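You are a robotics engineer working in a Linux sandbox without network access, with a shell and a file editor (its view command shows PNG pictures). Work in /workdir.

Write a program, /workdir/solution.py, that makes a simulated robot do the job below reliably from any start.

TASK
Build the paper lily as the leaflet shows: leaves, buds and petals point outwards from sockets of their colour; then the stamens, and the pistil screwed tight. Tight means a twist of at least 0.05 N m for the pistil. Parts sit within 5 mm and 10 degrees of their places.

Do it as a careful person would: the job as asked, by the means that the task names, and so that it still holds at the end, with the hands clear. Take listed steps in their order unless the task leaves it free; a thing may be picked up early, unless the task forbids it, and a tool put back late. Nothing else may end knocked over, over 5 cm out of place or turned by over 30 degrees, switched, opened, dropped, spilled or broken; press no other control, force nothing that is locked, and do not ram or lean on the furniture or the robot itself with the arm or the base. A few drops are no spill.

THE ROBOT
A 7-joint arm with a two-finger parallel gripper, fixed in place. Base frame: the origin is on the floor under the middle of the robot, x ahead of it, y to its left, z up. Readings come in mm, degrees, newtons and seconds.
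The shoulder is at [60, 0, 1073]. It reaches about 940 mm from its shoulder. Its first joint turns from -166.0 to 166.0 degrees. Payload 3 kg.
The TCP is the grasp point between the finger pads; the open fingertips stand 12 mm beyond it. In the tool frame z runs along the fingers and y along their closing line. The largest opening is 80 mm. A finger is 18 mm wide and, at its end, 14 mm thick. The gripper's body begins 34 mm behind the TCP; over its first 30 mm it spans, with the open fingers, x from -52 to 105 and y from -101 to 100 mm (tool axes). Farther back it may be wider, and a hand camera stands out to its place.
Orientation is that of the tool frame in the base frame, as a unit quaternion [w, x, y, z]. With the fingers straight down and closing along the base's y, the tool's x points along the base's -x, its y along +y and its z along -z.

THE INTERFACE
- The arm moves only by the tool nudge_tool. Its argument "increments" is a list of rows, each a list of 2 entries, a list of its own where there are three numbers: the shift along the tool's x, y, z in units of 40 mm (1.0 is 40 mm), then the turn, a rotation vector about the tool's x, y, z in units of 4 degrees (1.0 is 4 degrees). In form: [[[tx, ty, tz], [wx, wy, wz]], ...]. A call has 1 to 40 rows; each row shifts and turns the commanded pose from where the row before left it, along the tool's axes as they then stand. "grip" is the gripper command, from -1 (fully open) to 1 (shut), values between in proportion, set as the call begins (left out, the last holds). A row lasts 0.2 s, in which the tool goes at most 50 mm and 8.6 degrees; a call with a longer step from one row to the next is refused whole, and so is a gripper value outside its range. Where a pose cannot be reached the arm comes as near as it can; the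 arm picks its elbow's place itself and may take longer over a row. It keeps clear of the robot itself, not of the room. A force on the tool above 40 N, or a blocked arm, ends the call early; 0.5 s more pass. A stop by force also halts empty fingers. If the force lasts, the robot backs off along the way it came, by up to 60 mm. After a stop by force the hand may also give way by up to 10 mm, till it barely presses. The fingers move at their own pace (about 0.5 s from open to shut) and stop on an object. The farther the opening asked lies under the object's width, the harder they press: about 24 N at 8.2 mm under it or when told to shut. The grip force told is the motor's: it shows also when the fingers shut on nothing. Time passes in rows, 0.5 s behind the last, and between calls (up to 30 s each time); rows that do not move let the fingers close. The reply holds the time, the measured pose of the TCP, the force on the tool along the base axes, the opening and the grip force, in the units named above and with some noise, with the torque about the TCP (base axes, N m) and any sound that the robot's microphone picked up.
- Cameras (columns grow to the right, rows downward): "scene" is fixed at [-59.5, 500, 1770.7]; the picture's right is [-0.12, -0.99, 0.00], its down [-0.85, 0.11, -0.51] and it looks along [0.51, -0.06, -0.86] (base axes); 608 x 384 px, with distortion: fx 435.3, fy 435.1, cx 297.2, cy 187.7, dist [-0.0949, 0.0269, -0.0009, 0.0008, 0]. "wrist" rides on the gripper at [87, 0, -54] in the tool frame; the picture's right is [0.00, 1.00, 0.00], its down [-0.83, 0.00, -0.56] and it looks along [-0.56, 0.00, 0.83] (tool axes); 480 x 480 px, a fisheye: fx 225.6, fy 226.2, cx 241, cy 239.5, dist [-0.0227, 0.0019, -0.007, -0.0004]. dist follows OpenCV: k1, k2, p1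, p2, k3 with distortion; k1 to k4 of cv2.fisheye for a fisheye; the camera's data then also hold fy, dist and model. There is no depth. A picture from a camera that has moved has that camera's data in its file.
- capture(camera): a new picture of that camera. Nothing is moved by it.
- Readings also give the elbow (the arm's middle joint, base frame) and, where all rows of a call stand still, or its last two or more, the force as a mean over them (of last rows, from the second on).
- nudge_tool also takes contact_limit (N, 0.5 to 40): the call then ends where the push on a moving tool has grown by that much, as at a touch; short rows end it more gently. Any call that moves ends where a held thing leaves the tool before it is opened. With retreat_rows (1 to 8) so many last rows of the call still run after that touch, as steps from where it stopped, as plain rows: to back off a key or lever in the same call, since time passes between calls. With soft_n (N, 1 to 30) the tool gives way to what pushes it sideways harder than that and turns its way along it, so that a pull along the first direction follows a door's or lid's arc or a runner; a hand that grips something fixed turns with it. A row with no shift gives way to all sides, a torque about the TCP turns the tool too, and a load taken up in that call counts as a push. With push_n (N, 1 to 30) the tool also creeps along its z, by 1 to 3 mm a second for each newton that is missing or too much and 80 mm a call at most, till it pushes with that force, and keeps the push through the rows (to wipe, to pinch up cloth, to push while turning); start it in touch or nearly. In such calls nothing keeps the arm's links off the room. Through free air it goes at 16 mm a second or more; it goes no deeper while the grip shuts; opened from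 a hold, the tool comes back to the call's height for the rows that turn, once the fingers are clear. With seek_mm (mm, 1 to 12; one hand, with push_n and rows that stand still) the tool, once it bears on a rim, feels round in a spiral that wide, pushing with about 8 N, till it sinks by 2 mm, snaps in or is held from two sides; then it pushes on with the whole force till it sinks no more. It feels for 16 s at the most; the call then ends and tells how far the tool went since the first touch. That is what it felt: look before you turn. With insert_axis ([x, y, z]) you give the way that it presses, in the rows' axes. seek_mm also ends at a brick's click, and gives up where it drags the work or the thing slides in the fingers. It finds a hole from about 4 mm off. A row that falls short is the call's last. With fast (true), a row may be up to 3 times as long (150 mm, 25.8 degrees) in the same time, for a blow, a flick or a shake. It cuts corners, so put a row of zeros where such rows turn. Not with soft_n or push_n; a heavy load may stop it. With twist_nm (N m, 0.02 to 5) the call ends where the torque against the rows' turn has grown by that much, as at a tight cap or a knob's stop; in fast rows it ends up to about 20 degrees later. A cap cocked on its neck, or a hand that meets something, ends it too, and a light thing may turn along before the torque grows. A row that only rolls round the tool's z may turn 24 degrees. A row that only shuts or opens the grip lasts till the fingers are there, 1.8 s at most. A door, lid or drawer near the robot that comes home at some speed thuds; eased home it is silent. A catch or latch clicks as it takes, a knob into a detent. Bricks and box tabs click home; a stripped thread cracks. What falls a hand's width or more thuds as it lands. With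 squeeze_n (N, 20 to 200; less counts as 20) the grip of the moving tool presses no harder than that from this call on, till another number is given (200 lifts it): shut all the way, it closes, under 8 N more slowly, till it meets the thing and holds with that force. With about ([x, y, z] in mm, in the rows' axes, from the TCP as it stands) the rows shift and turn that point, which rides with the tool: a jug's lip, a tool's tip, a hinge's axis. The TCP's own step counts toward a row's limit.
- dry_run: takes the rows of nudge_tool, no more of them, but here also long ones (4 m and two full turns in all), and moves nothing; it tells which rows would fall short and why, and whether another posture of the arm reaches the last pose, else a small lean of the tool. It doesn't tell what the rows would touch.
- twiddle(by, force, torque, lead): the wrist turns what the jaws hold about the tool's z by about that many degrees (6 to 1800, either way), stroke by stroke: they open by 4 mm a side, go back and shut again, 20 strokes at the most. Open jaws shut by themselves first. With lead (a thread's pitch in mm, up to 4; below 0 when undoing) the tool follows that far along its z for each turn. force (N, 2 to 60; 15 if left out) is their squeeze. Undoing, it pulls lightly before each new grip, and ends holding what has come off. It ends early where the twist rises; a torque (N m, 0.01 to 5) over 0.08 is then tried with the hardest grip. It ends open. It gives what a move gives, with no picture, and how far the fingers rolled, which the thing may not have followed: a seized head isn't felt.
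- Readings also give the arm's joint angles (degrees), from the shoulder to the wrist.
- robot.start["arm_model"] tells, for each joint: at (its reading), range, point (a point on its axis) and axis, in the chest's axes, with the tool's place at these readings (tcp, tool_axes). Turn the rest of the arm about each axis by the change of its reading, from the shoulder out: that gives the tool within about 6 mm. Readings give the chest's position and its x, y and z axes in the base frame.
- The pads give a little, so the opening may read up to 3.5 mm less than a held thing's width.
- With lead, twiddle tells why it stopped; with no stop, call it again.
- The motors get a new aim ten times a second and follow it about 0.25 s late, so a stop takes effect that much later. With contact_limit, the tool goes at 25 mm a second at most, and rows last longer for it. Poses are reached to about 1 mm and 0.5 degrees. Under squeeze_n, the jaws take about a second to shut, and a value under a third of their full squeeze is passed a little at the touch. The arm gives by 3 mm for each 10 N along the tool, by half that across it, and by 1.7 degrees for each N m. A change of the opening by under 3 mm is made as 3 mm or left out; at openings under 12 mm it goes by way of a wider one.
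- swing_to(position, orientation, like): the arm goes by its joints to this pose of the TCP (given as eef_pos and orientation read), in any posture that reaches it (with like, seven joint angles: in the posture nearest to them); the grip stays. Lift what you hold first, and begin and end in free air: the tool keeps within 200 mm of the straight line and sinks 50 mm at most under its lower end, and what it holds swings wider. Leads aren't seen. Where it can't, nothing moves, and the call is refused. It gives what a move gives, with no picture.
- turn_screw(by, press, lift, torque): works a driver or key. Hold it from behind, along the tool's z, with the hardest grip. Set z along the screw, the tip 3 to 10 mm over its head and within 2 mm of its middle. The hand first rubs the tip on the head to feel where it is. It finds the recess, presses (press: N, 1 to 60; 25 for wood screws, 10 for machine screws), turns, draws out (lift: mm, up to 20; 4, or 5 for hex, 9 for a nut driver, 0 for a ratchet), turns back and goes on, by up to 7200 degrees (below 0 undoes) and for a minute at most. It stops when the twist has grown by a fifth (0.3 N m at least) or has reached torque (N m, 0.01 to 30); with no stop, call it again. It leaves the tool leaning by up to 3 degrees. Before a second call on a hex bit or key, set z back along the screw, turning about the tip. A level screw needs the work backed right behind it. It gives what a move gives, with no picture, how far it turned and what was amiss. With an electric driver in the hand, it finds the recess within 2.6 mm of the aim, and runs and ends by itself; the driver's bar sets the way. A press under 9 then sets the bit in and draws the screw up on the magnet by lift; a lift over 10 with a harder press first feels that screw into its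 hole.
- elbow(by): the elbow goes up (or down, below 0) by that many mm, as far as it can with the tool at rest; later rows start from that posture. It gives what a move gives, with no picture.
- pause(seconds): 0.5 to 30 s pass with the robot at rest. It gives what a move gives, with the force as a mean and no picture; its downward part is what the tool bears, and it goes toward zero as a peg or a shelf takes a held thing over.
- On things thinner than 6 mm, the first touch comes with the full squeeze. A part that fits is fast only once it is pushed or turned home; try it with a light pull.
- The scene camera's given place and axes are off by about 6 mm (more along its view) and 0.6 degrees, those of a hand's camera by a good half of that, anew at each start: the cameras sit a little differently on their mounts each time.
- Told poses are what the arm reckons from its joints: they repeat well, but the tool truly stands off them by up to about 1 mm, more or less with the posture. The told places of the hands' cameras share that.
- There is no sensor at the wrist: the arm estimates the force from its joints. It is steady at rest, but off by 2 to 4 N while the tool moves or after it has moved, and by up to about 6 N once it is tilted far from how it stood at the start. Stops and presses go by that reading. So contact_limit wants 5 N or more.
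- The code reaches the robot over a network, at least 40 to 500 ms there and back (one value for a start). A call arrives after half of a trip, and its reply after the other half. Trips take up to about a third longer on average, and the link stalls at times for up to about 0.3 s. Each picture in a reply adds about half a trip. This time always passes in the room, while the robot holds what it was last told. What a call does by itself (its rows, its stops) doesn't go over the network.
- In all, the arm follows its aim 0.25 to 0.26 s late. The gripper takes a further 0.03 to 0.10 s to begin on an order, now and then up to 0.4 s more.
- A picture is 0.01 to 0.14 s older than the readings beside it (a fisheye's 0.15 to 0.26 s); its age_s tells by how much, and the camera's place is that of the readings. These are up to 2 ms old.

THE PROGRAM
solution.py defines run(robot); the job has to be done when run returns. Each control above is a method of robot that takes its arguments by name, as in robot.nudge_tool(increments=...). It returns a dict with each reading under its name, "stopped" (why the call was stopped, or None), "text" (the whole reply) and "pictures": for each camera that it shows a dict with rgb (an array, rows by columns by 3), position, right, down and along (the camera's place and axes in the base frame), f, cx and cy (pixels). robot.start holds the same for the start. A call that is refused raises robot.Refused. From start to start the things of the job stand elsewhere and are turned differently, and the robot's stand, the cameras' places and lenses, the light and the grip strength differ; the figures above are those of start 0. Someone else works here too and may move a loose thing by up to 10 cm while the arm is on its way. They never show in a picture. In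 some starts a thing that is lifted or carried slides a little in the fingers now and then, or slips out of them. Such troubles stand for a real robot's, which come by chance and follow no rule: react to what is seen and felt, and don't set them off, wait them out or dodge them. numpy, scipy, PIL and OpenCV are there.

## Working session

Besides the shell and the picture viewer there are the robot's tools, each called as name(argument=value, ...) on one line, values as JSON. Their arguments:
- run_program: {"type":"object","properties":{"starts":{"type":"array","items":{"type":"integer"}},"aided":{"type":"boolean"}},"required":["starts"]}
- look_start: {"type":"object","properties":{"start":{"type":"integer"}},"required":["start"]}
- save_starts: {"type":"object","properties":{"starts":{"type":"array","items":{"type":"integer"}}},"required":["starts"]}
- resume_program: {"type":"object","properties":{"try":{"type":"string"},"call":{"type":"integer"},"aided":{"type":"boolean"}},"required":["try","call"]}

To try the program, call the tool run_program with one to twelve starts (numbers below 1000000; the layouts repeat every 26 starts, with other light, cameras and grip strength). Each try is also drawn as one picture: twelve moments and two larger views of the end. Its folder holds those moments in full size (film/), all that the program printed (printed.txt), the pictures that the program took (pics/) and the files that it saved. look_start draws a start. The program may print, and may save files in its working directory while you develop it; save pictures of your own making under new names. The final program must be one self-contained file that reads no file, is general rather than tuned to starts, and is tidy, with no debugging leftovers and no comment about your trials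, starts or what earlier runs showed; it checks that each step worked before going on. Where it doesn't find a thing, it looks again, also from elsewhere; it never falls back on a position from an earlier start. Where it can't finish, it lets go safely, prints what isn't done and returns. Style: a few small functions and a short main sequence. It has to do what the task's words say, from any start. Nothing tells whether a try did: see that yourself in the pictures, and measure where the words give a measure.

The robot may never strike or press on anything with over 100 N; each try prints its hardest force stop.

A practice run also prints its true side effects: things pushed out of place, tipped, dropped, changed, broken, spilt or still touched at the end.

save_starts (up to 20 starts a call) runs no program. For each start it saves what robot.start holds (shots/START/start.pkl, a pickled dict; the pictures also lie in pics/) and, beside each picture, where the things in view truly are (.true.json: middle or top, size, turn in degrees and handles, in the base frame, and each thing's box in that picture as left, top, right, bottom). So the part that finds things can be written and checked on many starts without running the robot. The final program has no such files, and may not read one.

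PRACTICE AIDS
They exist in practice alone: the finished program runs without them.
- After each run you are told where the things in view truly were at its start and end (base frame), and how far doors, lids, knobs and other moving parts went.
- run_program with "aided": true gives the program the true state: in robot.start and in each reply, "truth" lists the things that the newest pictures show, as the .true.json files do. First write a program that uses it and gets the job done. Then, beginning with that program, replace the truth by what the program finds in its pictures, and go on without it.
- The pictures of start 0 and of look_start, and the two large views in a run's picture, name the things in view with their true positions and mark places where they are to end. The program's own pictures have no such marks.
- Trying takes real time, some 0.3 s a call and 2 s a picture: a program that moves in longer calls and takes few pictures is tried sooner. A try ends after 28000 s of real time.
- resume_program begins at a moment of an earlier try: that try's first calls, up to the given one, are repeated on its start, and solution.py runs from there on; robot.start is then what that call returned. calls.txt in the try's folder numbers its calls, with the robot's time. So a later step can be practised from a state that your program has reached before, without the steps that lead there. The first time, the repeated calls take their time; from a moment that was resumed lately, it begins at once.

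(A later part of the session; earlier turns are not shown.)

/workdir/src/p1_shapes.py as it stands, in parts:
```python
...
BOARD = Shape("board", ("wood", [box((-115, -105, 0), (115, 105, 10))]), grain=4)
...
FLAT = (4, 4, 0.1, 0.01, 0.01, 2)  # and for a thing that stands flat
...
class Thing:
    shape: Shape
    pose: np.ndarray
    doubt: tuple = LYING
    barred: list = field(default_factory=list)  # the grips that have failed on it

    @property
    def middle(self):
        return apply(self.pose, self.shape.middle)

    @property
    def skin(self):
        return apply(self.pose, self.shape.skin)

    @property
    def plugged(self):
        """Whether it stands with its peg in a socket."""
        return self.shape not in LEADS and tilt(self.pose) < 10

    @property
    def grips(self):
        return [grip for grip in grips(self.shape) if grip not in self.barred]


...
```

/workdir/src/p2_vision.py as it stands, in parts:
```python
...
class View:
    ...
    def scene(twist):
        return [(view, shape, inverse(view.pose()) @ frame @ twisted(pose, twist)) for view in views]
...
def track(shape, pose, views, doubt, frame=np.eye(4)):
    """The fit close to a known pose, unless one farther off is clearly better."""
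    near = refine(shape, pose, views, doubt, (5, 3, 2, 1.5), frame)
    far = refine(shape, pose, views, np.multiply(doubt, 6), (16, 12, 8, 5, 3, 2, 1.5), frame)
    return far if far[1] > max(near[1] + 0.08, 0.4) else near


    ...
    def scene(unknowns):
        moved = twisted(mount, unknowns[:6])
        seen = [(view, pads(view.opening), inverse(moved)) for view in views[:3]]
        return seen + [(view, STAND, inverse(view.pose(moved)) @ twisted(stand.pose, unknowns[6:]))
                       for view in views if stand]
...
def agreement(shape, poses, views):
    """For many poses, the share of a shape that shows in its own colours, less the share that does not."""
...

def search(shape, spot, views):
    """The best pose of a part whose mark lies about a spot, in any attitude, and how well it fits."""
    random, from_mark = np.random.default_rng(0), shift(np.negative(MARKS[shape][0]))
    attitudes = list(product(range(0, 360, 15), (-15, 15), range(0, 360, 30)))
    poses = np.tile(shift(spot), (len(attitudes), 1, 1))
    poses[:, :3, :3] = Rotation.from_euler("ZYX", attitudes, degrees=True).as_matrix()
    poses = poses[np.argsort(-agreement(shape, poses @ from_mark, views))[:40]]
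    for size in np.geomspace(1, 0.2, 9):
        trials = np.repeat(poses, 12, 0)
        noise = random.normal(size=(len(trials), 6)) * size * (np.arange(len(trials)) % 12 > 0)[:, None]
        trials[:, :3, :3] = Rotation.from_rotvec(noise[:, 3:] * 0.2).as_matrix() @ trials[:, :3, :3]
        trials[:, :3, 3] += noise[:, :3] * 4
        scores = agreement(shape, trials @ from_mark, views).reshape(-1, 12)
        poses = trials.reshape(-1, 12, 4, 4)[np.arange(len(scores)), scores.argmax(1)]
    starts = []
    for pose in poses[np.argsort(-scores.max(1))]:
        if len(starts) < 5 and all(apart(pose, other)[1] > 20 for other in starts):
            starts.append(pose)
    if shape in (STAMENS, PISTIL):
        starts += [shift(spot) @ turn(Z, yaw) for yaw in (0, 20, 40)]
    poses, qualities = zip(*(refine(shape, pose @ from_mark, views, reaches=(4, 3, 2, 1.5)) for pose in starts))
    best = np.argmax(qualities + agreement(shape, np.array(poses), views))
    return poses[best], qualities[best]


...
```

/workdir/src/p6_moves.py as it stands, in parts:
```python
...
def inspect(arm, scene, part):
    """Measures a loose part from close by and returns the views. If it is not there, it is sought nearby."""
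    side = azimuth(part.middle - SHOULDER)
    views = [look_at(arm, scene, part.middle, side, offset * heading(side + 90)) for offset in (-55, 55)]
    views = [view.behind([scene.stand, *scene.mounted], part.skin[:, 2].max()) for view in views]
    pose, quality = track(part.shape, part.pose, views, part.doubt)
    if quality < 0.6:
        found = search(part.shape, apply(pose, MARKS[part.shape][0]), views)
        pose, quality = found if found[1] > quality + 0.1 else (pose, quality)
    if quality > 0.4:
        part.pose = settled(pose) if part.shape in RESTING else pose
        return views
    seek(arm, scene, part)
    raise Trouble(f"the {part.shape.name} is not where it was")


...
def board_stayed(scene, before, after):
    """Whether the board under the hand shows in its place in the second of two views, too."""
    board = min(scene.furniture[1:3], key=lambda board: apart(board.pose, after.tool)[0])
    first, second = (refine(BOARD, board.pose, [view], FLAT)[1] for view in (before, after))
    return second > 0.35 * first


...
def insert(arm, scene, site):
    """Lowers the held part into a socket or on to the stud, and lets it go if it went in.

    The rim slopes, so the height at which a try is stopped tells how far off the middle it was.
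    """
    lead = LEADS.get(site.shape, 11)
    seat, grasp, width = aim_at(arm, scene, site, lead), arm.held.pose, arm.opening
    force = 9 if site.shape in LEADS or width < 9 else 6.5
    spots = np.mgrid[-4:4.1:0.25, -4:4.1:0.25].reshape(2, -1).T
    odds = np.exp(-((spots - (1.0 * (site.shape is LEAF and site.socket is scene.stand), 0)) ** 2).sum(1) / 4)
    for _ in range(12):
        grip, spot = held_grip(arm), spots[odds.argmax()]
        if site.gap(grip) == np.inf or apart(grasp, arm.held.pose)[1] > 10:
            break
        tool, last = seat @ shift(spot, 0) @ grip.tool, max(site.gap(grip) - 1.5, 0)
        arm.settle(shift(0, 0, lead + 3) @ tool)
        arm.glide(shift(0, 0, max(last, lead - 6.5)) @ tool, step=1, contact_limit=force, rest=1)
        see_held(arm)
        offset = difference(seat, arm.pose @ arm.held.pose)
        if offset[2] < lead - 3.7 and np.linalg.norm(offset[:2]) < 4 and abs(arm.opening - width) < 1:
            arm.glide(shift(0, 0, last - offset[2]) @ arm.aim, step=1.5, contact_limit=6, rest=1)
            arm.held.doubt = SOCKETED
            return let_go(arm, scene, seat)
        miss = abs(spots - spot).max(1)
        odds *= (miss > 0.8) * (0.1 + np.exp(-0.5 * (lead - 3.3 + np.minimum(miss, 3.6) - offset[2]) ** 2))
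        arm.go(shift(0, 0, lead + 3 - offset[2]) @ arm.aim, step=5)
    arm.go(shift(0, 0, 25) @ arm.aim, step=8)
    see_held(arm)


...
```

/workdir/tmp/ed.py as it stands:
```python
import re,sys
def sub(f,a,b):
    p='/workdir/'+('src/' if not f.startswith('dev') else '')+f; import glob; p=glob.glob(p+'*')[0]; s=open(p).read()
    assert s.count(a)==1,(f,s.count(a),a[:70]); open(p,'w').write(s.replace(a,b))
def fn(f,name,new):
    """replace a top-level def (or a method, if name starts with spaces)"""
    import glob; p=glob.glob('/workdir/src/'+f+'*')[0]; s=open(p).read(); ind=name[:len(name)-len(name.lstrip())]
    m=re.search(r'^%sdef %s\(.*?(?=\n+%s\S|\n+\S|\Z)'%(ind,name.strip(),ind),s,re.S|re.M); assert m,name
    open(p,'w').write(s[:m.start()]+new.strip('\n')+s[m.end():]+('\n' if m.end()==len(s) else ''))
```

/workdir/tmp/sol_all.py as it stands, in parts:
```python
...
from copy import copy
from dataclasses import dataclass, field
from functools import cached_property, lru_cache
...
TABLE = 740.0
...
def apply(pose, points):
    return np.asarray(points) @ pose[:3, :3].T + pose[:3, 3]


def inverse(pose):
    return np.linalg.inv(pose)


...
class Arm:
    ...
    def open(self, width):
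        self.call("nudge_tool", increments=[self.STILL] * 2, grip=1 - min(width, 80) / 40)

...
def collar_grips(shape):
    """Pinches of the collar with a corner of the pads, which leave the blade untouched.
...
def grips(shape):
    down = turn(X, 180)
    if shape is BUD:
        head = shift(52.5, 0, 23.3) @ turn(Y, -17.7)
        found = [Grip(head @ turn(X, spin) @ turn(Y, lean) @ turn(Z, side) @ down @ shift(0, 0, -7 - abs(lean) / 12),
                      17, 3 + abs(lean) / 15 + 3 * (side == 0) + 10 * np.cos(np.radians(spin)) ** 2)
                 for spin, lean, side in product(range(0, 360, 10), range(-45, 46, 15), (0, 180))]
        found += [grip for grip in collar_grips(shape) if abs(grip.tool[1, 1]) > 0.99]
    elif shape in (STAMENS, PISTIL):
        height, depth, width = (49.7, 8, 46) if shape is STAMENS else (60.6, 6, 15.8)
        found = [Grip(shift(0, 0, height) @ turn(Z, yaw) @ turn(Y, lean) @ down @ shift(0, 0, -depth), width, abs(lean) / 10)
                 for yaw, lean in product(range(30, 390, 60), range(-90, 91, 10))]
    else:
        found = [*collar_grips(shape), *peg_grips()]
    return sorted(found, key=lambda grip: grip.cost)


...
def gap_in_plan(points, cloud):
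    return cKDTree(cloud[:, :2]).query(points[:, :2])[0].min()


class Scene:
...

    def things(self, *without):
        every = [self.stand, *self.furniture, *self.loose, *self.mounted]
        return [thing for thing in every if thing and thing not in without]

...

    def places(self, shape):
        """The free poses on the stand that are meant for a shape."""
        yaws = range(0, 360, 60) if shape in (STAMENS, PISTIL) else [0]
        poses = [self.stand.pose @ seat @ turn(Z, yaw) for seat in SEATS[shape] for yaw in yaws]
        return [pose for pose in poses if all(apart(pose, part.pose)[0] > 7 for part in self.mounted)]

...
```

```bash
cd /workdir; ./lg 030_start30 354 425 "f[0-9]"; cat dev/ins.py | head -30; ./py dev/ins.py bud 030_start30 030_start26 030_start35 030_start37 030_start32 030_start29 030_start34 | cut -c1-260
```

```text
c354 f82 inspect bud v 69 70 q 0.81 (0.81 0.82) d -0.3 0.6 0.0 -1.8 -3.0 -0.2
c359 f83 pick bud v 71 q 0.46 d -1.2 0.6 0.5 -3.3 2.3 1.6
c359 f84 pick bud v 69 70 71 q 0.67 d -0.2 0.1 0.1 -0.2 0.3 0.3
c367 f85 see_held bud v 72 q 0.86 (0.86 0.91) d -0.4 -0.1 -0.4 0.2 -0.1 -0.2
c372 f86 see_held bud v 73 q 0.79 (0.79 0.82) d 0.3 -0.1 0.1 -0.2 0.6 -0.2
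c372 f87 aim_at flower v 73 q 0.59 (0.59 0.59) d 1.3 -0.0 0.0 -0.0 0.0 0.6
c377 f88 see_held bud v 74 q 0.68 (0.60 0.68) d 3.0 0.2 -2.7 -0.2 -0.7 -2.1
c377 f89 aim_at stand v 73 74 q 0.58 d 0.4 -0.3 0.1 0.0 0.0 0.0
c382 f90 see_held bud v 75 q 0.45 (0.45 0.41) d 0.3 -0.0 0.5 0.0 1.0 -0.2
c389 f91 see_held bud v 76 q 0.49 (0.49 0.56) d 0.5 -0.0 0.5 -0.1 1.0 -0.1
c395 f92 see_held bud v 77 q 0.52 (0.41 0.52) d 1.9 0.2 0.1 -0.5 1.4 -1.8
c401 f93 see_held bud v 78 q 0.51 (0.51 0.54) d -0.2 -0.2 0.1 -0.0 0.2 -0.3
c406 f94 see_held bud v 79 q 0.47 (0.47 0.55) d -0.0 -0.0 0.1 -0.1 0.2 -0.1
c412 f95 see_held bud v 80 q 0.33 (0.33 0.37) d 0.1 -0.0 0.1 -0.1 0.2 -0.1
c423 f96 inspect bud v 81 82 q 0.87 (0.29 0.87) d 10.3 -6.1 0.7 -23.1 -39.1 -0.0
# one line per insertion
from show import *
from tplan import desc
import re
for run in sys.argv[2:]:
    d,view=load(run); L=open(f'/workdir/runs/{run}/log.txt').read().split('\n')
    for i,l in enumerate(L):
        m=re.match(r'c(\d+) +insert socket\((.*)\) gap (.*)',l)
        if not m: continue
        v=[float(x) for x in m[2].split()]; seat=ypr(v[:3],*v[3:]); fits=[]; end=''; aim=[]
        for k in L[i+1:]:
            f=re.match(r'c\d+ +f(\d+) (see_held|aim_at)',k)
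            if f: (fits if f[2]=='see_held' else aim).append(d['fits'][int(f[1])])
            if 'let_go' in k or 'TROUBLE' in k: end=' '.join(k.split()[1:6]).replace('let_go off','ok'); break
        name=fits[0][0]
        if not re.match(sys.argv[1],name): continue
        good=[f for f in fits[:2] if f[4]>.3] or fits; held=inverse(d['views'][good[-1][3][0]]['tool'])@good[-1][2]
        zs=[]
        if len(aim)>1:
            st=scene_at(d,int(m[1])).stand.pose; seat=aim[1][2]@inverse(st)@seat
        for f in fits[2:]:
            t=d['views'][f[3][0]]['tool']
            if f[4]>.3: held=inverse(t)@f[2]
            zs.append('(%.1f %.1f %.1f)'%tuple((inverse(seat)@t@held)[:3,3]))
        g=inverse(held); e=Rotation.from_matrix((g@turn(X,180))[:3,:3]).as_euler('XYZ',degrees=True)
        print(run[9:],'c'+m[1],name[:4],'r%.0f l%.1f%s'%(e[0],e[1],'i' if abs(e[2])>90 else 'o'),'q',*['%.0f'%(100*f[4]) for f in fits[:2]+aim],*zs[:4],len(zs),end[:2])
30 c298 bud r-89 l13.2i q 81 80 63 52 (-1.2 1.3 10.8) (-2.0 0.1 11.2) (2.1 -0.4 10.8) (0.1 -3.3 11.2) 6 ok
30 c367 bud r0 l30.7o q 79 68 59 58 (0.3 0.0 12.8) (-1.6 -0.2 12.7) (4.0 -0.6 12.0) (-0.1 -3.2 12.4) 6 ok
30 c436 bud r30 l-0.6o q 12 10 74 63 (6.1 -1.8 0.8) 1 TR
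30 c707 bud r-98 l2.4i q 83 80 66 57 (0.5 -0.3 5.2) 1 ok
30 c744 bud r-47 l-5.8i q 87 84 56 49 (-0.9 -0.6 11.1) (-3.0 -0.9 9.8) (0.6 -0.3 7.6) (0.4 -3.0 8.8) 5 TR
30 c830 bud r-56 l19.2o q 85 77 67 62 (2.1 1.7 4.7) 1 ok
30 c903 bud r68 l9.8i q 89 89 69 60 (-0.1 -0.1 4.4) 1 ok
30 c940 bud r-0 l30.2o q 74 55 59 57 (-0.5 0.3 11.4) (1.0 -0.1 11.4) (2.3 0.2 11.5) (0.8 -4.0 11.5) 10 ok
30 c1028 bud r-0 l-5.4o q 21 9 74 65 (6.4 0.2 5.3) (4.7 0.4 7.1) (9.5 0.3 1.8) (10.4 -0.8 -0.2) 9 TR
30 c1136 bud r0 l12.8i q 88 1 68 53 (0.3 0.2 3.9) 1 ok
30 c1181 bud r-52 l15.6o q 88 62 66 63 (1.4 2.9 11.7) (-1.8 0.5 4.3) 2 ok
26 c283 bud r-68 l7.2i q 85 86 71 62 (0.1 0.2 4.0) 1 ok
26 c320 bud r-0 l19.5i q 91 1 68 53 (0.3 0.1 5.1) 1 ok
26 c368 bud r-72 l25.1i q 87 89 69 64 (-0.3 -0.3 4.0) 1 ok
26 c404 bud r0 l18.0i q 88 2 70 55 (0.7 -0.0 4.8) 1 ok
35 c285 bud r-79 l-3.7i q 83 86 62 42 (-0.2 -0.1 4.3) 1 ok
35 c323 bud r-46 l3.2i q 91 88 58 49 (0.3 0.0 4.5) 1 ok
35 c382 bud r-92 l32.7i q 88 90 61 56 (0.1 -0.1 4.5) 1 ok
35 c420 bud r0 l29.3o q 74 69 62 56 (1.1 0.2 11.1) (-1.6 0.2 12.1) (1.9 0.2 9.8) (2.4 -0.6 9.3) 5 okTraceback (most recent call last):
  File "/workdir/dev/ins.py", line 15, in <module>
    name=fits[0][0]
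         ~~~~^^^
IndexError: list index out of range
```

```bash
cd /workdir; cat > tmp/e.py <<'EOF'
from ed import *
sub('p2','far if far[1] > max(near[1] + 0.08, 0.4) else near','far if far[1] > max(1.3 * near[1], 0.4) else near')
sub('p2','''    best = np.argmax(qualities + agreement(shape, np.array(poses), views))''','''    qualities = np.subtract(qualities, [absurdity(shape, pose) for pose in poses])
    best = np.argmax(qualities + agreement(shape, np.array(poses), views))''')
sub('p2','''def search(shape, spot, views):''','''def absurdity(shape, pose):
    """How much it speaks against a fit that it lies in the table."""
    return max(0, TABLE - 5 - apply(pose, shape.corners)[:, 2].min()) / 20


def search(shape, spot, views):''')
sub('p6','''    pose, quality = track(part.shape, part.pose, views, part.doubt)
    if quality < 0.6:''','''    scene.follow_boards(views, part.middle)
    pose, quality = track(part.shape, part.pose, views, part.doubt)
    quality -= absurdity(part.shape, pose)
    if quality < 0.6:''')
sub('p5','''    def places(self, shape):''','''    def follow_boards(self, views, spot):
        """Measures the boards next to a spot anew; their holders go along."""
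        for board in self.boards:
            if gap_in_plan(spot[None], board.skin) < 90:
                pose, quality = track(BOARD, board.pose, views, FLAT)
                change = pose @ inverse(board.pose) if quality > 0.4 else np.eye(4)
                for thing in [thing for thing in self.furniture if (abs(apply(inverse(board.pose), thing.middle)) < 110).all()]:
                    thing.pose = change @ thing.pose

    def places(self, shape):''')
sub('p5','''    def things(self, *without):''','''    @property
    def boards(self):
        return [thing for thing in self.furniture if thing.shape is BOARD]

    def things(self, *without):''')
sub('p6','min(scene.furniture[1:3], key','min(scene.boards, key')
sub('p4','''        found += [grip for grip in collar_grips(shape) if abs(grip.tool[1, 1]) > 0.99]''','''        found += [replace(grip, cost=grip.cost + 3 * (grip.tool[0, 0] > 0))  # the head would be too near the lens
                  for grip in collar_grips(shape) if abs(grip.tool[1, 1]) > 0.99]''')
sub('p0','import dataclass, field','import dataclass, field, replace')
sub('p6','''        miss = abs(spots - spot).max(1)
''','''        miss = abs(spots - (spot + offset[:2] @ seat[:2, :2]) / 2).max(1)
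''')
EOF
cd tmp && python3 e.py && cd .. && ./mk; sed -i 's/insert socket/insert [a-z]*/' dev/ins.py
```

```text
1786 solution.py
```

run_program(starts=[27,28,30,31,35,37])

```text
start 27: the program ran to its end; ended at 829 s after 421 calls; force stops 0; side effects: none; picture: runs/035_start27/film.png
truly, at the start (base frame, mm): flower stand middle [311.0, 391.0, 809.0], turned 63.0 degrees; paper leaf middle [3.0, 668.0, 749.0], turned -52.0 degrees; paper leaf middle [296.0, 847.0, 745.0], turned -45.0 degrees; paper leaf middle [316.0, 637.0, 745.0], turned -48.0 degrees; paper bud middle [639.0, -37.0, 747.0], turned 32.0 degrees; paper bud middle [554.0, 64.0, 750.0], turned -91.0 degrees; pink petal middle [43.0, 782.0, 749.0], turned -51.0 degrees; pink petal middle [166.0, 477.0, 749.0], turned 85.0 degrees; pink petal middle [402.0, 522.0, 745.0], turned -115.0 degrees; red petal middle [528.0, 396.0, 746.0], turned 41.0 degrees; red petal middle [583.0, 270.0, 773.0], turned 44.0 degrees; red petal middle [635.0, 217.0, 773.0], turned 44.0 degrees; stamen ring middle [776.0, 281.0, 766.0], turned 142.0 degrees; pistil middle [462.0, 173.0, 783.0], turned -136.0 degrees; peg board middle [98.0, 599.0, 750.0], turned -42.0 degrees
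truly, at the end (base frame, mm): flower stand middle [311.0, 391.0, 809.0], turned 63.0 degrees; paper leaf middle [316.0, 291.0, 780.0], turned -87.0 degrees; paper leaf middle [328.0, 866.0, 745.0], turned -53.0 degrees; paper leaf middle [221.0, 437.0, 780.0], turned 153.0 degrees; paper bud middle [639.0, -37.0, 747.0], turned 32.0 degrees; paper bud middle [554.0, 64.0, 750.0], turned -91.0 degrees; pink petal middle [43.0, 782.0, 749.0], turned -51.0 degrees; pink petal middle [166.0, 477.0, 749.0], turned 85.0 degrees; pink petal middle [320.0, 530.0, 756.0], turned -163.0 degrees; red petal middle [528.0, 396.0, 746.0], turned 41.0 degrees; red petal middle [583.0, 270.0, 773.0], turned 44.0 degrees; red petal middle [635.0, 217.0, 773.0], turned 44.0 degrees; stamen ring middle [776.0, 281.0, 766.0], turned 142.0 degrees; pistil middle [462.0, 173.0, 783.0], turned -136.0 degrees; peg board middle [98.0, 599.0, 750.0], turned -42.0 degrees; leaflet middle [564.0, 643.0, 873.0], turned -49.0 degrees
Stopped: the leaf is out of reach. Not done: 1 x leaf, 2 x bud, 3 x pink petal, 3 x red petal, 1 x stamen ring, 1 x pistil, tightening the pistil.
mounted 2 calls 421 cpu 108 troubles 10 ['c152 the arm fell short', 'c180 the arm fell short', 'c208 the arm fell short', 'c236 the arm fell short']

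start 28: the program ran to its end; ended at 2574 s after 1556 calls; force stops 0; side effects: none; picture: runs/035_start28/film.png
truly, at the start (base frame, mm): flower stand middle [629.0, 290.0, 809.0], turned 41.0 degrees; paper leaf middle [188.0, 647.0, 745.0], turned 19.0 degrees; paper leaf middle [477.0, 357.0, 745.0], turned 58.0 degrees; paper leaf middle [320.0, 560.0, 749.0], turned -101.0 degrees; paper bud middle [587.0, -89.0, 738.0], turned 50.0 degrees; paper bud middle [734.0, -134.0, 747.0], turned 124.0 degrees; pink petal middle [370.0, 728.0, 745.0], turned -163.0 degrees; pink petal middle [484.0, 496.0, 745.0], turned 79.0 degrees; pink petal middle [334.0, 277.0, 745.0], turned 64.0 degrees; red petal middle [529.0, 77.0, 746.0], turned -104.0 degrees; red petal middle [890.0, 150.0, 746.0], turned 165.0 degrees; red petal middle [818.0, 19.0, 756.0], turned 163.0 degrees; stamen ring middle [441.0, 237.0, 766.0], turned 53.0 degrees; pistil middle [629.0, 14.0, 783.0], turned -135.0 degrees; peg board middle [247.0, 460.0, 750.0], turned -45.0 degrees; leaflet middle [746.0, 489.0, 873.0], turned -43.0 degrees
truly, at the end (base frame, mm): flower stand middle [628.0, 287.0, 809.0], turned 40.0 degrees; paper leaf middle [727.0, 304.0, 780.0], turned 10.0 degrees; paper leaf middle [564.0, 364.0, 780.0], turned 130.0 degrees; paper leaf middle [594.0, 192.0, 780.0], turned -110.0 degrees; paper bud middle [541.0, 271.0, 786.0], turned -170.0 degrees; pink petal middle [694.0, 299.0, 852.0], turned 10.0 degrees; pink petal middle [585.0, 338.0, 852.0], turned 130.0 degrees; pink petal middle [605.0, 224.0, 852.0], turned -110.0 degrees; red petal middle [650.0, 346.0, 865.0], turned 70.0 degrees; red petal middle [669.0, 239.0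, 865.0], turned -50.0 degrees; red petal middle [567.0, 276.0, 865.0], turned -170.0 degrees; stamen ring middle [628.0, 287.0, 879.0], turned -21.0 degrees; pistil middle [628.0, 287.0, 902.0], turned -143.0 degrees; leaflet middle [746.0, 489.0, 873.0], turned -43.0 degrees; peg board middle [673.0, 36.0, 750.0], turned -45.0 degrees
mounted 13 calls 1556 cpu 187 troubles 15 ['c306 no bud is to be seen', 'c354 no bud is to be seen', 'c402 no bud is to be seen', 'c505 the bud sits badly in the fingers']

start 30: the program ran to its end; ended at 2406 s after 1675 calls; force stops 0; side effects: none; picture: runs/035_start30/film.png
truly, at the start (base frame, mm): flower stand middle [635.0, 343.0, 809.0], turned 117.0 degrees; paper leaf middle [255.0, 707.0, 745.0], turned 133.0 degrees; paper leaf middle [306.0, 296.0, 745.0], turned 129.0 degrees; paper leaf middle [527.0, 497.0, 745.0], turned -149.0 degrees; paper bud middle [660.0, 235.0, 747.0], turned -79.0 degrees; paper bud middle [588.0, 18.0, 747.0], turned -46.0 degrees; pink petal middle [494.0, 298.0, 745.0], turned -42.0 degrees; pink petal middle [496.0, 572.0, 745.0], turned 55.0 degrees; pink petal middle [469.0, 188.0, 745.0], turned -129.0 degrees; red petal middle [566.0, 150.0, 746.0], turned -53.0 degrees; red petal middle [829.0, 269.0, 746.0], turned 62.0 degrees; red petal middle [854.0, -3.0, 751.0], turned 177.0 degrees; stamen ring middle [817.0, -143.0, 766.0], turned 125.0 degrees; pistil middle [700.0, 14.0, 783.0], turned -135.0 degrees
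truly, at the end (base frame, mm): flower stand middle [635.0, 343.0, 809.0], turned 117.0 degrees; paper leaf middle [545.0, 297.0, 780.0], turned -153.0 degrees; paper leaf middle [639.0, 444.0, 780.0], turned 87.0 degrees; paper leaf middle [721.0, 289.0, 780.0], turned -33.0 degrees; paper bud middle [630.0, 255.0, 786.0], turned -93.0 degrees; paper bud middle [560.0, 391.0, 786.0], turned 147.0 degrees; pink petal middle [715.0, 347.0, 767.0], turned 22.0 degrees; pink petal middle [638.0, 416.0, 782.0], turned 86.0 degrees; pink petal middle [575.0, 312.0, 852.0], turned -153.0 degrees; red petal middle [415.0, 647.0, 746.0], turned 59.0 degrees; red petal middle [182.0, 642.0, 746.0], turned 119.0 degrees; red petal middle [854.0, -3.0, 751.0], turned 177.0 degrees; stamen ring middle [817.0, -143.0, 766.0], turned 125.0 degrees; pistil middle [700.0, 14.0, 783.0], turned -135.0 degrees; peg board middle [318.0, 460.0, 750.0], turned -45.0 degrees; leaflet middle [812.0, 549.0, 873.0], turned -46.0 degrees
Stopped: the pink petal stands where the hand cannot take it. Not done: 2 x pink petal, 3 x red petal, 1 x stamen ring, 1 x pistil, tightening the pistil.
mounted 6 calls 1675 cpu 144 troubles 17 ['c168 the fingers missed the leaf', 'c248 the fingers missed the leaf', 'c481 the arm fell short', 'c840 the pink petal is not where it was']

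start 31: the program ran to its end; ended at 2162 s after 1077 calls; force stops 1, the hardest at 40 N; side effects: none; picture: runs/035_start31/film.png
truly, at the start (base frame, mm): flower stand middle [542.0, 289.0, 809.0], turned -114.0 degrees; paper leaf middle [305.0, 261.0, 745.0], turned -49.0 degrees; paper leaf middle [416.0, 184.0, 745.0], turned -137.0 degrees; paper leaf middle [130.0, 596.0, 745.0], turned 17.0 degrees; paper bud middle [489.0, 72.0, 747.0], turned -82.0 degrees; paper bud middle [859.0, -21.0, 747.0], turned 90.0 degrees; pink petal middle [320.0, 687.0, 745.0], turned -169.0 degrees; pink petal middle [442.0, 405.0, 745.0], turned 23.0 degrees; pink petal middle [124.0, 417.0, 752.0], turned 81.0 degrees; red petal middle [469.0, 92.0, 746.0], turned -104.0 degrees; red petal middle [768.0, -148.0, 746.0], turned 174.0 degrees; red petal middle [660.0, 184.0, 746.0], turned -34.0 degrees; stamen ring middle [726.0, 8.0, 775.0], turned 92.0 degrees; pistil middle [629.0, 14.0, 783.0], turned -135.0 degrees; peg board middle [247.0, 460.0, 750.0], turned -45.0 degrees
truly, at the end (base frame, mm): flower stand middle [542.0, 289.0, 809.0], turned -114.0 degrees; paper leaf middle [531.0, 389.0, 780.0], turned 96.0 degrees; paper leaf middle [634.0, 249.0, 780.0], turned -24.0 degrees; paper leaf middle [461.0, 230.0, 780.0], turned -144.0 degrees; paper bud middle [552.0, 202.0, 786.0], turned -84.0 degrees; paper bud middle [859.0, -21.0, 747.0], turned 90.0 degrees; pink petal middle [442.0, 405.0, 745.0], turned 23.0 degrees; pink petal middle [124.0, 417.0, 752.0], turned 81.0 degrees; red petal middle [469.0, 92.0, 746.0], turned -104.0 degrees; red petal middle [768.0, -148.0, 746.0], turned 174.0 degrees; stamen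 ring middle [727.0, 8.0, 775.0], turned 92.0 degrees; pistil middle [630.0, 14.0, 783.0], turned -135.0 degrees; peg board middle [672.0, 35.0, 750.0], turned -45.0 degrees; leaflet middle [816.0, 422.0, 873.0], turned -37.0 degrees; peg board middle [247.0, 460.0, 750.0], turned -45.0 degrees
Stopped: the bud does not get to its seat. Not done: 2 x bud, 3 x pink petal, 3 x red petal, 1 x stamen ring, 1 x pistil, tightening the pistil.
mounted 3 calls 1077 cpu 124 troubles 1 ['c1076 the bud does not get to its seat']

start 35: the program ran to its end; ended at 4187 s after 2388 calls; force stops 1, the hardest at 40 N; side effects: none; picture: runs/035_start35/film.png
truly, at the start (base frame, mm): flower stand middle [625.0, 477.0, 809.0], turned 125.0 degrees; paper leaf middle [448.0, 355.0, 745.0], turned -99.0 degrees; paper leaf middle [371.0, 302.0, 745.0], turned 132.0 degrees; paper leaf middle [625.0, 287.0, 745.0], turned -68.0 degrees; paper bud middle [597.0, 80.0, 751.0], turned -149.0 degrees; paper bud middle [722.0, 355.0, 747.0], turned 70.0 degrees; pink petal middle [471.0, 778.0, 745.0], turned -95.0 degrees; pink petal middle [397.0, 609.0, 767.0], turned 45.0 degrees; pink petal middle [299.0, 423.0, 749.0], turned 61.0 degrees; red petal middle [819.0, 207.0, 751.0], turned -114.0 degrees; red petal middle [921.0, -18.0, 746.0], turned 91.0 degrees; red petal middle [814.0, -69.0, 746.0], turned -36.0 degrees; stamen ring middle [683.0, -1.0, 766.0], turned 47.0 degrees; pistil middle [700.0, 85.0, 783.0], turned -135.0 degrees; peg board middle [742.0, 106.0, 750.0], turned -45.0 degrees
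truly, at the end (base frame, mm): flower stand middle [625.0, 477.0, 809.0], turned 125.0 degrees; paper leaf middle [716.0, 434.0, 780.0], turned -25.0 degrees; paper leaf middle [616.0, 577.0, 780.0], turned 95.0 degrees; paper leaf middle [543.0, 419.0, 780.0], turned -145.0 degrees; paper bud middle [545.0, 514.0, 786.0], turned 155.0 degrees; pink petal middle [517.0, 663.0, 745.0], turned -82.0 degrees; pink petal middle [570.0, 438.0, 852.0], turned -145.0 degrees; red petal middle [818.0, 206.0, 751.0], turned -114.0 degrees; red petal middle [921.0, -18.0, 746.0], turned 91.0 degrees; red petal middle [814.0, -69.0, 746.0], turned -36.0 degrees; stamen ring middle [683.0, -1.0, 766.0], turned 47.0 degrees; peg board middle [371.0, 554.0, 750.0], turned -52.0 degrees; leaflet middle [752.0, 637.0, 873.0], turned -42.0 degrees
Stopped: the pink petal does not get to its seat. Not done: 1 x pink petal, 3 x red petal, 1 x stamen ring, 1 x pistil, tightening the pistil.
mounted 7 calls 2388 cpu 212 troubles 24 ['c304 the fingers missed the leaf', 'c384 the leaf slipped out of the fingers', 'c421 the leaf is not where it was', 'c447 the holder is not where it was']

start 37: the program ran to its end; ended at 1344 s after 887 calls; force stops 0; side effects: none; picture: runs/035_start37/film.png
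truly, at the start (base frame, mm): flower stand middle [573.0, 395.0, 809.0], turned -130.0 degrees; paper leaf middle [120.0, 576.0, 749.0], turned 6.0 degrees; paper leaf middle [433.0, 594.0, 745.0], turned 121.0 degrees; paper leaf middle [300.0, 309.0, 745.0], turned -78.0 degrees; paper bud middle [932.0, 46.0, 747.0], turned -168.0 degrees; paper bud middle [766.0, -118.0, 747.0], turned 168.0 degrees; pink petal middle [416.0, 428.0, 745.0], turned -111.0 degrees; pink petal middle [187.0, 731.0, 745.0], turned 171.0 degrees; pink petal middle [347.0, 711.0, 745.0], turned -65.0 degrees; red petal middle [462.0, 262.0, 746.0], turned 20.0 degrees; red petal middle [811.0, 282.0, 746.0], turned 75.0 degrees; red petal middle [581.0, 7.0, 746.0], turned 112.0 degrees; stamen ring middle [673.0, 139.0, 775.0], turned 102.0 degrees; pistil middle [629.0, 85.0, 783.0], turned -135.0 degrees; peg board middle [672.0, 106.0, 750.0], turned -45.0 degrees
truly, at the end (base frame, mm): flower stand middle [573.0, 395.0, 809.0], turned -130.0 degrees; paper leaf middle [650.0, 330.0, 780.0], turned -40.0 degrees; paper leaf middle [478.0, 361.0, 780.0], turned -160.0 degrees; paper leaf middle [591.0, 494.0, 780.0], turned 80.0 degrees; paper bud middle [557.0, 308.0, 786.0], turned -100.0 degrees; paper bud middle [656.0, 425.0, 786.0], turned 20.0 degrees; pink petal middle [624.0, 351.0, 852.0], turned -40.0 degrees; pink petal middle [510.0, 372.0, 852.0], turned -160.0 degrees; pink petal middle [585.0, 461.0, 852.0], turned 80.0 degrees; red petal middle [562.0, 333.0, 865.0], turned -100.0 degrees; red petal middle [632.0, 416.0, 865.0], turned 20.0 degrees; red petal middle [525.0, 435.0, 865.0], turned 140.0 degrees; stamen ring middle [573.0, 395.0, 879.0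], turned -78.0 degrees; pistil middle [573.0, 395.0, 902.0], turned 67.0 degrees; leaflet middle [633.0, 668.0, 873.0], turned -49.0 degrees; peg board middle [670.0, 105.0, 750.0], turned -44.0 degrees
mounted 13 calls 887 cpu 120 troubles 0 []
```

```bash
cd /workdir; W=210 ./sm 035_start27 45 240 | cut -c1-170 | head -36
```

```text
c51 @leaf 280 674 754 -47 16 0.1 r687 low -0.5
c51 carry 1.6 r0l18i stand(267 412 775 153 0 0) gap 2.8
c66 held-plan 0.5 0 -0.4 -0.1 -1.2 0.1
c66 insert stand(267 412 775 153 0 0) gap 2.5
c82 cl6 op 8.3 g26 F 1.9 -2.3 0.9 stopped in row 4
c82 let_go off -0.1 -0.4 2.3 -0.1 0.1 0.2
c84 leaf m0 cpu79
c91 @leaf 267 413 775 153 2.1 0.6 r465 low 21
c91 leaf m1 cpu79
c98 @leaf -29 708 754 -52 12 0.5 r673 low 0
c98 carry 1.6 r0l18i stand(312 343 775 -86 0 0) gap 2.8
c112 held-plan -0.6 0 -0.5 0.1 -0.9 0
c112 insert stand(312 343 775 -86 0 0) gap 2.3
c127 let_go off 0.3 -0.3 1.9 0 0.2 -0.2
c129 leaf m1 cpu81
c136 @leaf 312 343 776 -86 3.2 -0.5 r390 low 22
c136 leaf m2 cpu82
c145 @leaf 259 883 754 -45 16 0.9 r880 low 0
c145 carry none
c145 drag 
c145 free_way -> -51 -73 0
c149 cl5 op 0 g4 F 0.2 -1.3 -1.8 stopped in row 21
c150 PUSH -1.9 1.2 -0.7 0.2 0.1 0.1 z 29 F 0 -4.0 6.7 st 705
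c151 PUSH 3.4 2.5 -15 0 -0.4 -0.2 z 14 F 5.5 1.5 7.2 st 627 [101 67 -32 80 -40 14 -84] clock: 313|eef_pos: [247, 762, 754]|orientation: [-0.115, 0.881, 0.274, 0.368]|cont
c152 SHORT -2.2 -1.8 -5.6 -0.6 0.3 0.1 z 38 F 1.4 0.3 -1.0 st 626 [101 63 -30 82 -40 15 -86] clock: 315|eef_pos: [245, 761, 778]|orientation: [-0.111, 0.882, 0.276, 0.364
c152 TROUBLE the arm fell short
c166 leaf m2 cpu84
c173 @leaf 267 888 750 -40 8.7 58 r881 low 0
c173 carry none
c173 drag 
c173 free_way -> -45 -77 0
c177 cl5 op 0 g3 F 0.4 -1.5 -0.4 stopped in row 26
c178 PUSH 0.4 1.6 -0.7 0.8 0.1 0 z 30 F 0.9 -3.2 6.1 st 706
c179 PUSH 2.8 1.0 -16 0.1 -0.4 0.1 z 14 F 5.3 4.9 7.7 st 625 [ 83 62 -9 77 -74 25 -68] clock: 372|eef_pos: [256, 758, 754]|orientation: [-0.12, 0.88, 0.272, 0.37]|contact
c180 SHORT -2.4 -3.1 -7.1 -0.8 0.4 0 z 36 F 1.2 -2.5 -2.1 st 623 [ 83 58 -8 80 -72 25 -71] clock: 374|eef_pos: [254, 755, 776]|orientation: [-0.115, 0.882, 0.274, 0.365]|
c180 TROUBLE the arm fell short
```

```bash
cd /workdir; ./sm 035_start31 240 1080 | grep -E "carry|@|TROU|stopped in row.*40" | head -30; grep -E "40 N" runs/035_start31/log.txt runs/035_start35/log.txt | cut -c1-150
```

```text
c264 @bud 513 104 745 -85 -9.2 101 r445 low -0.1
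c264 carry none
c292 @bud 514 107 745 -83 -6.0 89 r446 low 0.2
c292 carry none
c320 @bud 521 119 745 -83 -0.6 78 r456 low -0.6
c320 carry none
c348 @leaf 453 219 754 -137 16 -0.4 r403 low -0.6
c348 carry 1.3 r0l18i stand(586 270 776 -23 0 0.1) gap 1.4
c386 @leaf 586 270 776 -23 2.8 0.5 r622 low 22
c393 @leaf 271 300 754 -49 17 -0.4 r358 low -1.2
c393 carry 1.8 r0l18i stand(537 337 776 96 0 0) gap 2.8
c430 @leaf 537 337 776 96 2.6 -0.6 r608 low 22
c437 @leaf 80 581 754 16 16 -0.5 r598 low 0
c437 carry 1.3 r0l18i stand(503 261 776 -143 0.1 0) gap 1.4
c476 @leaf 503 261 776 -143 2.9 0.3 r467 low 22
c483 @bud 517 98 745 -83 0.4 79 r449 low -0.1
c483 carry none
c511 @bud 520 107 745 -82 -0.5 78 r454 low 0
c511 carry none
c539 @bud 525 118 745 -81 -0.2 79 r461 low 0
c539 carry none
c567 @bud 522 98 744 -81 -0.4 79 r455 low -0.8
c567 carry none
c595 @bud 523 107 745 -81 -8.6 98 r456 low 0.4
c595 carry none
c623 @bud 526 115 746 -80 -5.1 88 r462 low 1.2
c623 carry none
c651 @bud 531 122 745 -81 -0.3 80 r467 low 0.4
c651 carry none
c679 @bud 505 110 746 -82 -23 152 r448 low -0.3
runs/035_start31/log.txt:c95        nudge_tool {} op 0.0 g0 F -0.9 1.9 0.5 stopped in row 11: the force on the tool passed its limit at 40 N (the read
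runs/035_start35/log.txt:c1765        nudge_tool {} op 0.0 g0 F -1.4 -2.3 0.4 stopped in row 14: the force on the tool passed its limit at 40 N (the r
```

```bash
cd /workdir; cat > tmp/t8.py <<'EOF'
import re,glob,numpy as np
for run in sorted(glob.glob('runs/02[1-9]*')+glob.glob('runs/03[0-9]*')):
    try: L=open(f'{run}/log.txt')
    except: continue
    last=None; way=None; n=0
    for l in L:
        if m:=re.search(r'inspect -> (\w+)( petal| ring)? (.*) r(\d+)',l):
            v=np.array([float(x) for x in m[3].split()])
            if way is not None and m[1]==last[0] and np.linalg.norm(v[:2]-last[1][:2])<130 and n<4:
                a=np.radians(last[1][3]); R=np.array([[np.cos(a),np.sin(a)],[-np.sin(a),np.cos(a)]]); n+=1
                tip=lambda v: v[:2]+100*np.array([np.cos(np.radians(v[3])),np.sin(np.radians(v[3]))])
                print(run[5:],m[1],'r',last[2],'way',(R@way).round(),'collar',(R@(v[:2]-last[1][:2])).round(),'tip',(R@(tip(v)-tip(last[1]))).round(),'roll %d>%d'%(last[1][5],v[5]))
            way=None; last=(m[1],v,m[4])
        if m:=re.search(r'free_way -> (.*)',l): way=np.array([float(x) for x in m[1].split()[:2]])
EOF
python3 tmp/t8.py
```

```text
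027_start1 leaf r 880 way [ 24. -87.] collar [  0. -13.] tip [-3. 13.] roll 0>58
027_start1 leaf r 870 way [  0. -90.] collar [-0. -0.] tip [-0.  0.] roll 58>58
027_start1 leaf r 870 way [  0. -90.] collar [0. 0.] tip [-0. -0.] roll 58>59
027_start1 leaf r 870 way [  0. -90.] collar [-0.  0.] tip [-0.  0.] roll 59>58
027_start11 bud r 871 way [79. 43.] collar [31. 29.] tip [-16. -56.] roll 84>-66
027_start11 bud r 849 way [ 6. 90.] collar [-3. 19.] tip [-3. 11.] roll -66>-131
027_start11 bud r 839 way [-1. 90.] collar [-3. 17.] tip [-10.  55.] roll -131>150
027_start11 bud r 831 way [33. 84.] collar [ 3. 13.] tip [ 2. 30.] roll 150>80
027_start4 bud r 523 way [-87.  22.] collar [-1.  0.] tip [-1. -0.] roll 77>76
027_start4 bud r 522 way [-87.  21.] collar [-1.  0.] tip [-1.  1.] roll 76>80
027_start4 bud r 522 way [-87.  22.] collar [-1.  0.] tip [-1. -0.] roll 80>77
027_start4 bud r 522 way [-87.  21.] collar [1. 0.] tip [ 1. -0.] roll 77>77
027_start6 leaf r 359 way [ 86. -25.] collar [ 1. -1.] tip [ 1. -1.] roll -66>-67
027_start6 leaf r 359 way [65. 62.] collar [0. 1.] tip [0. 4.] roll -67>-73
027_start6 leaf r 359 way [65. 62.] collar [2. 1.] tip [ 2. -1.] roll -67>-70
027_start6 leaf r 361 way [55. 25.] collar [-0. -2.] tip [-0. -0.] roll -70>-66
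027_start8 leaf r 417 way [-85. -30.] collar [-0. -0.] tip [-0. -0.] roll 59>59
027_start8 leaf r 417 way [-85. -30.] collar [-2. -1.] tip [-2. -1.] roll 59>59
027_start8 leaf r 416 way [-85. -31.] collar [ 41. -49.] tip [-151.  -10.] roll 59>-7
027_start8 leaf r 415 way [-84. -33.] collar [0. 0.] tip [ 0. -0.] roll 177>177
027_start9 pink r 879 way [ 81. -39.] collar [ 0. -7.] tip [-2. 14.] roll 0>38
027_start9 pink r 876 way [ 71. -55.] collar [1. 4.] tip [1. 5.] roll 38>38
027_start9 pink r 878 way [ 71. -55.] collar [1. 5.] tip [1. 5.] roll 38>38
027_start9 pink r 880 way [ 71. -55.] collar [-0. -0.] tip [-0.  0.] roll 38>38
030_start26 pink r 861 way [-46.  39.] collar [-44.  32.] tip [-44.  28.] roll 178>177
030_start26 pink r 827 way [-85.  31.] collar [-74.  26.] tip [-75.  16.] roll 177>178
030_start27 leaf r 880 way [ 16. -89.] collar [1. 2.] tip [-2. 22.] roll 0>57
030_start27 leaf r 879 way [ 16. -89.] collar [ 8. 21.] tip [7. 7.] roll 57>57
030_start27 leaf r 892 way [ 16. -89.] collar [ 6. 28.] tip [ 5. 13.] roll 57>57
030_start27 leaf r 909 way [ 16. -89.] collar [-1.  0.] tip [-1.  0.] roll 57>57
030_start29 leaf r 809 way [-60.   0.] collar [-15. -33.] tip [-15. -32.] roll 0>-51
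030_start29 leaf r 824 way [-56.  21.] collar [-7. -2.] tip [-7. -1.] roll -51>-51
030_start29 leaf r 823 way [-56.  21.] collar [-9. -2.] tip [-9. -1.] roll -51>-51
030_start29 leaf r 822 way [-46.  38.] collar [-1. -1.] tip [-1. -1.] roll -51>-51
030_start30 bud r 523 way [-56.  20.] collar [-39.  15.] tip [-40.   2.] roll 80>31
030_start30 bud r 511 way [-28.  10.] collar [-6.  3.] tip [-7. 15.] roll 31>99
030_start32 red r 627 way [15. 26.] collar [11. 18.] tip [11. 17.] roll 138>43
030_start32 red r 488 way [45. 78.] collar [0. 0.] tip [0. 0.] roll -82>-81
030_start32 red r 488 way [45. 78.] collar [-0.  0.] tip [-0.  0.] roll -81>-81
030_start32 red r 489 way [45. 78.] collar [-0. -0.] tip [-0. -0.] roll -81>-81
030_start34 leaf r 412 way [-16. -89.] collar [ -5. -21.] tip [ -9. -49.] roll 76>176
030_start35 pink r 879 way [ 85. -31.] collar [28.  2.] tip [28. 14.] roll 0>38
030_start35 pink r 852 way [ 56. -21.] collar [26.  5.] tip [26.  3.] roll 38>39
030_start35 pink r 832 way [ 56. -20.] collar [10.  7.] tip [10.  9.] roll 39>39
030_start35 pink r 828 way [ 30. -52.] collar [-0. -1.] tip [-0. -1.] roll 39>39
035_start27 leaf r 880 way [ 16. -89.] collar [2. 9.] tip [ 2. 17.] roll 0>58
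035_start27 leaf r 881 way [ 16. -89.] collar [-0.  2.] tip [-0.  1.] roll 58>58
035_start27 leaf r 882 way [ 16. -89.] collar [ 6. 19.] tip [5. 8.] roll 58>58
035_start27 leaf r 893 way [ 16. -89.] collar [-0.  3.] tip [-0.  1.] roll 58>58
035_start28 red r 840 way [90.  0.] collar [70. -0.] tip [70. -7.] roll -43>-46
035_start30 pink r 697 way [ 69. -58.] collar [  1. -29.] tip [-64.  65.] roll 7>144
035_start30 pink r 699 way [90.  0.] collar [0. 0.] tip [ 0. -0.] roll 144>144
035_start30 pink r 699 way [90.  0.] collar [32. 49.] tip [ -5. 127.] roll 144>-3
035_start31 bud r 428 way [-15.  26.] collar [-2.  5.] tip [-2.  8.] roll 102>83
035_start31 bud r 433 way [-15.  26.] collar [-7.  9.] tip [-7.  7.] roll 83>81
035_start31 bud r 442 way [30.  0.] collar [20. -1.] tip [20. -8.] roll 81>61
035_start31 bud r 440 way [-28.  10.] collar [-15.   8.] tip [-15.  13.] roll 61>78
035_start35 pink r 879 way [90.  0.] collar [56.  4.] tip [53. 27.] roll 0>38
035_start35 pink r 830 way [ 56. -21.] collar [15.  4.] tip [15.  5.] roll 38>38
035_start35 pink r 821 way [ 56. -20.] collar [2. 0.] tip [2. 2.] roll 38>39
035_start35 pink r 820 way [ 56. -21.] collar [6. 1.] tip [6. 1.] roll 39>39
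```

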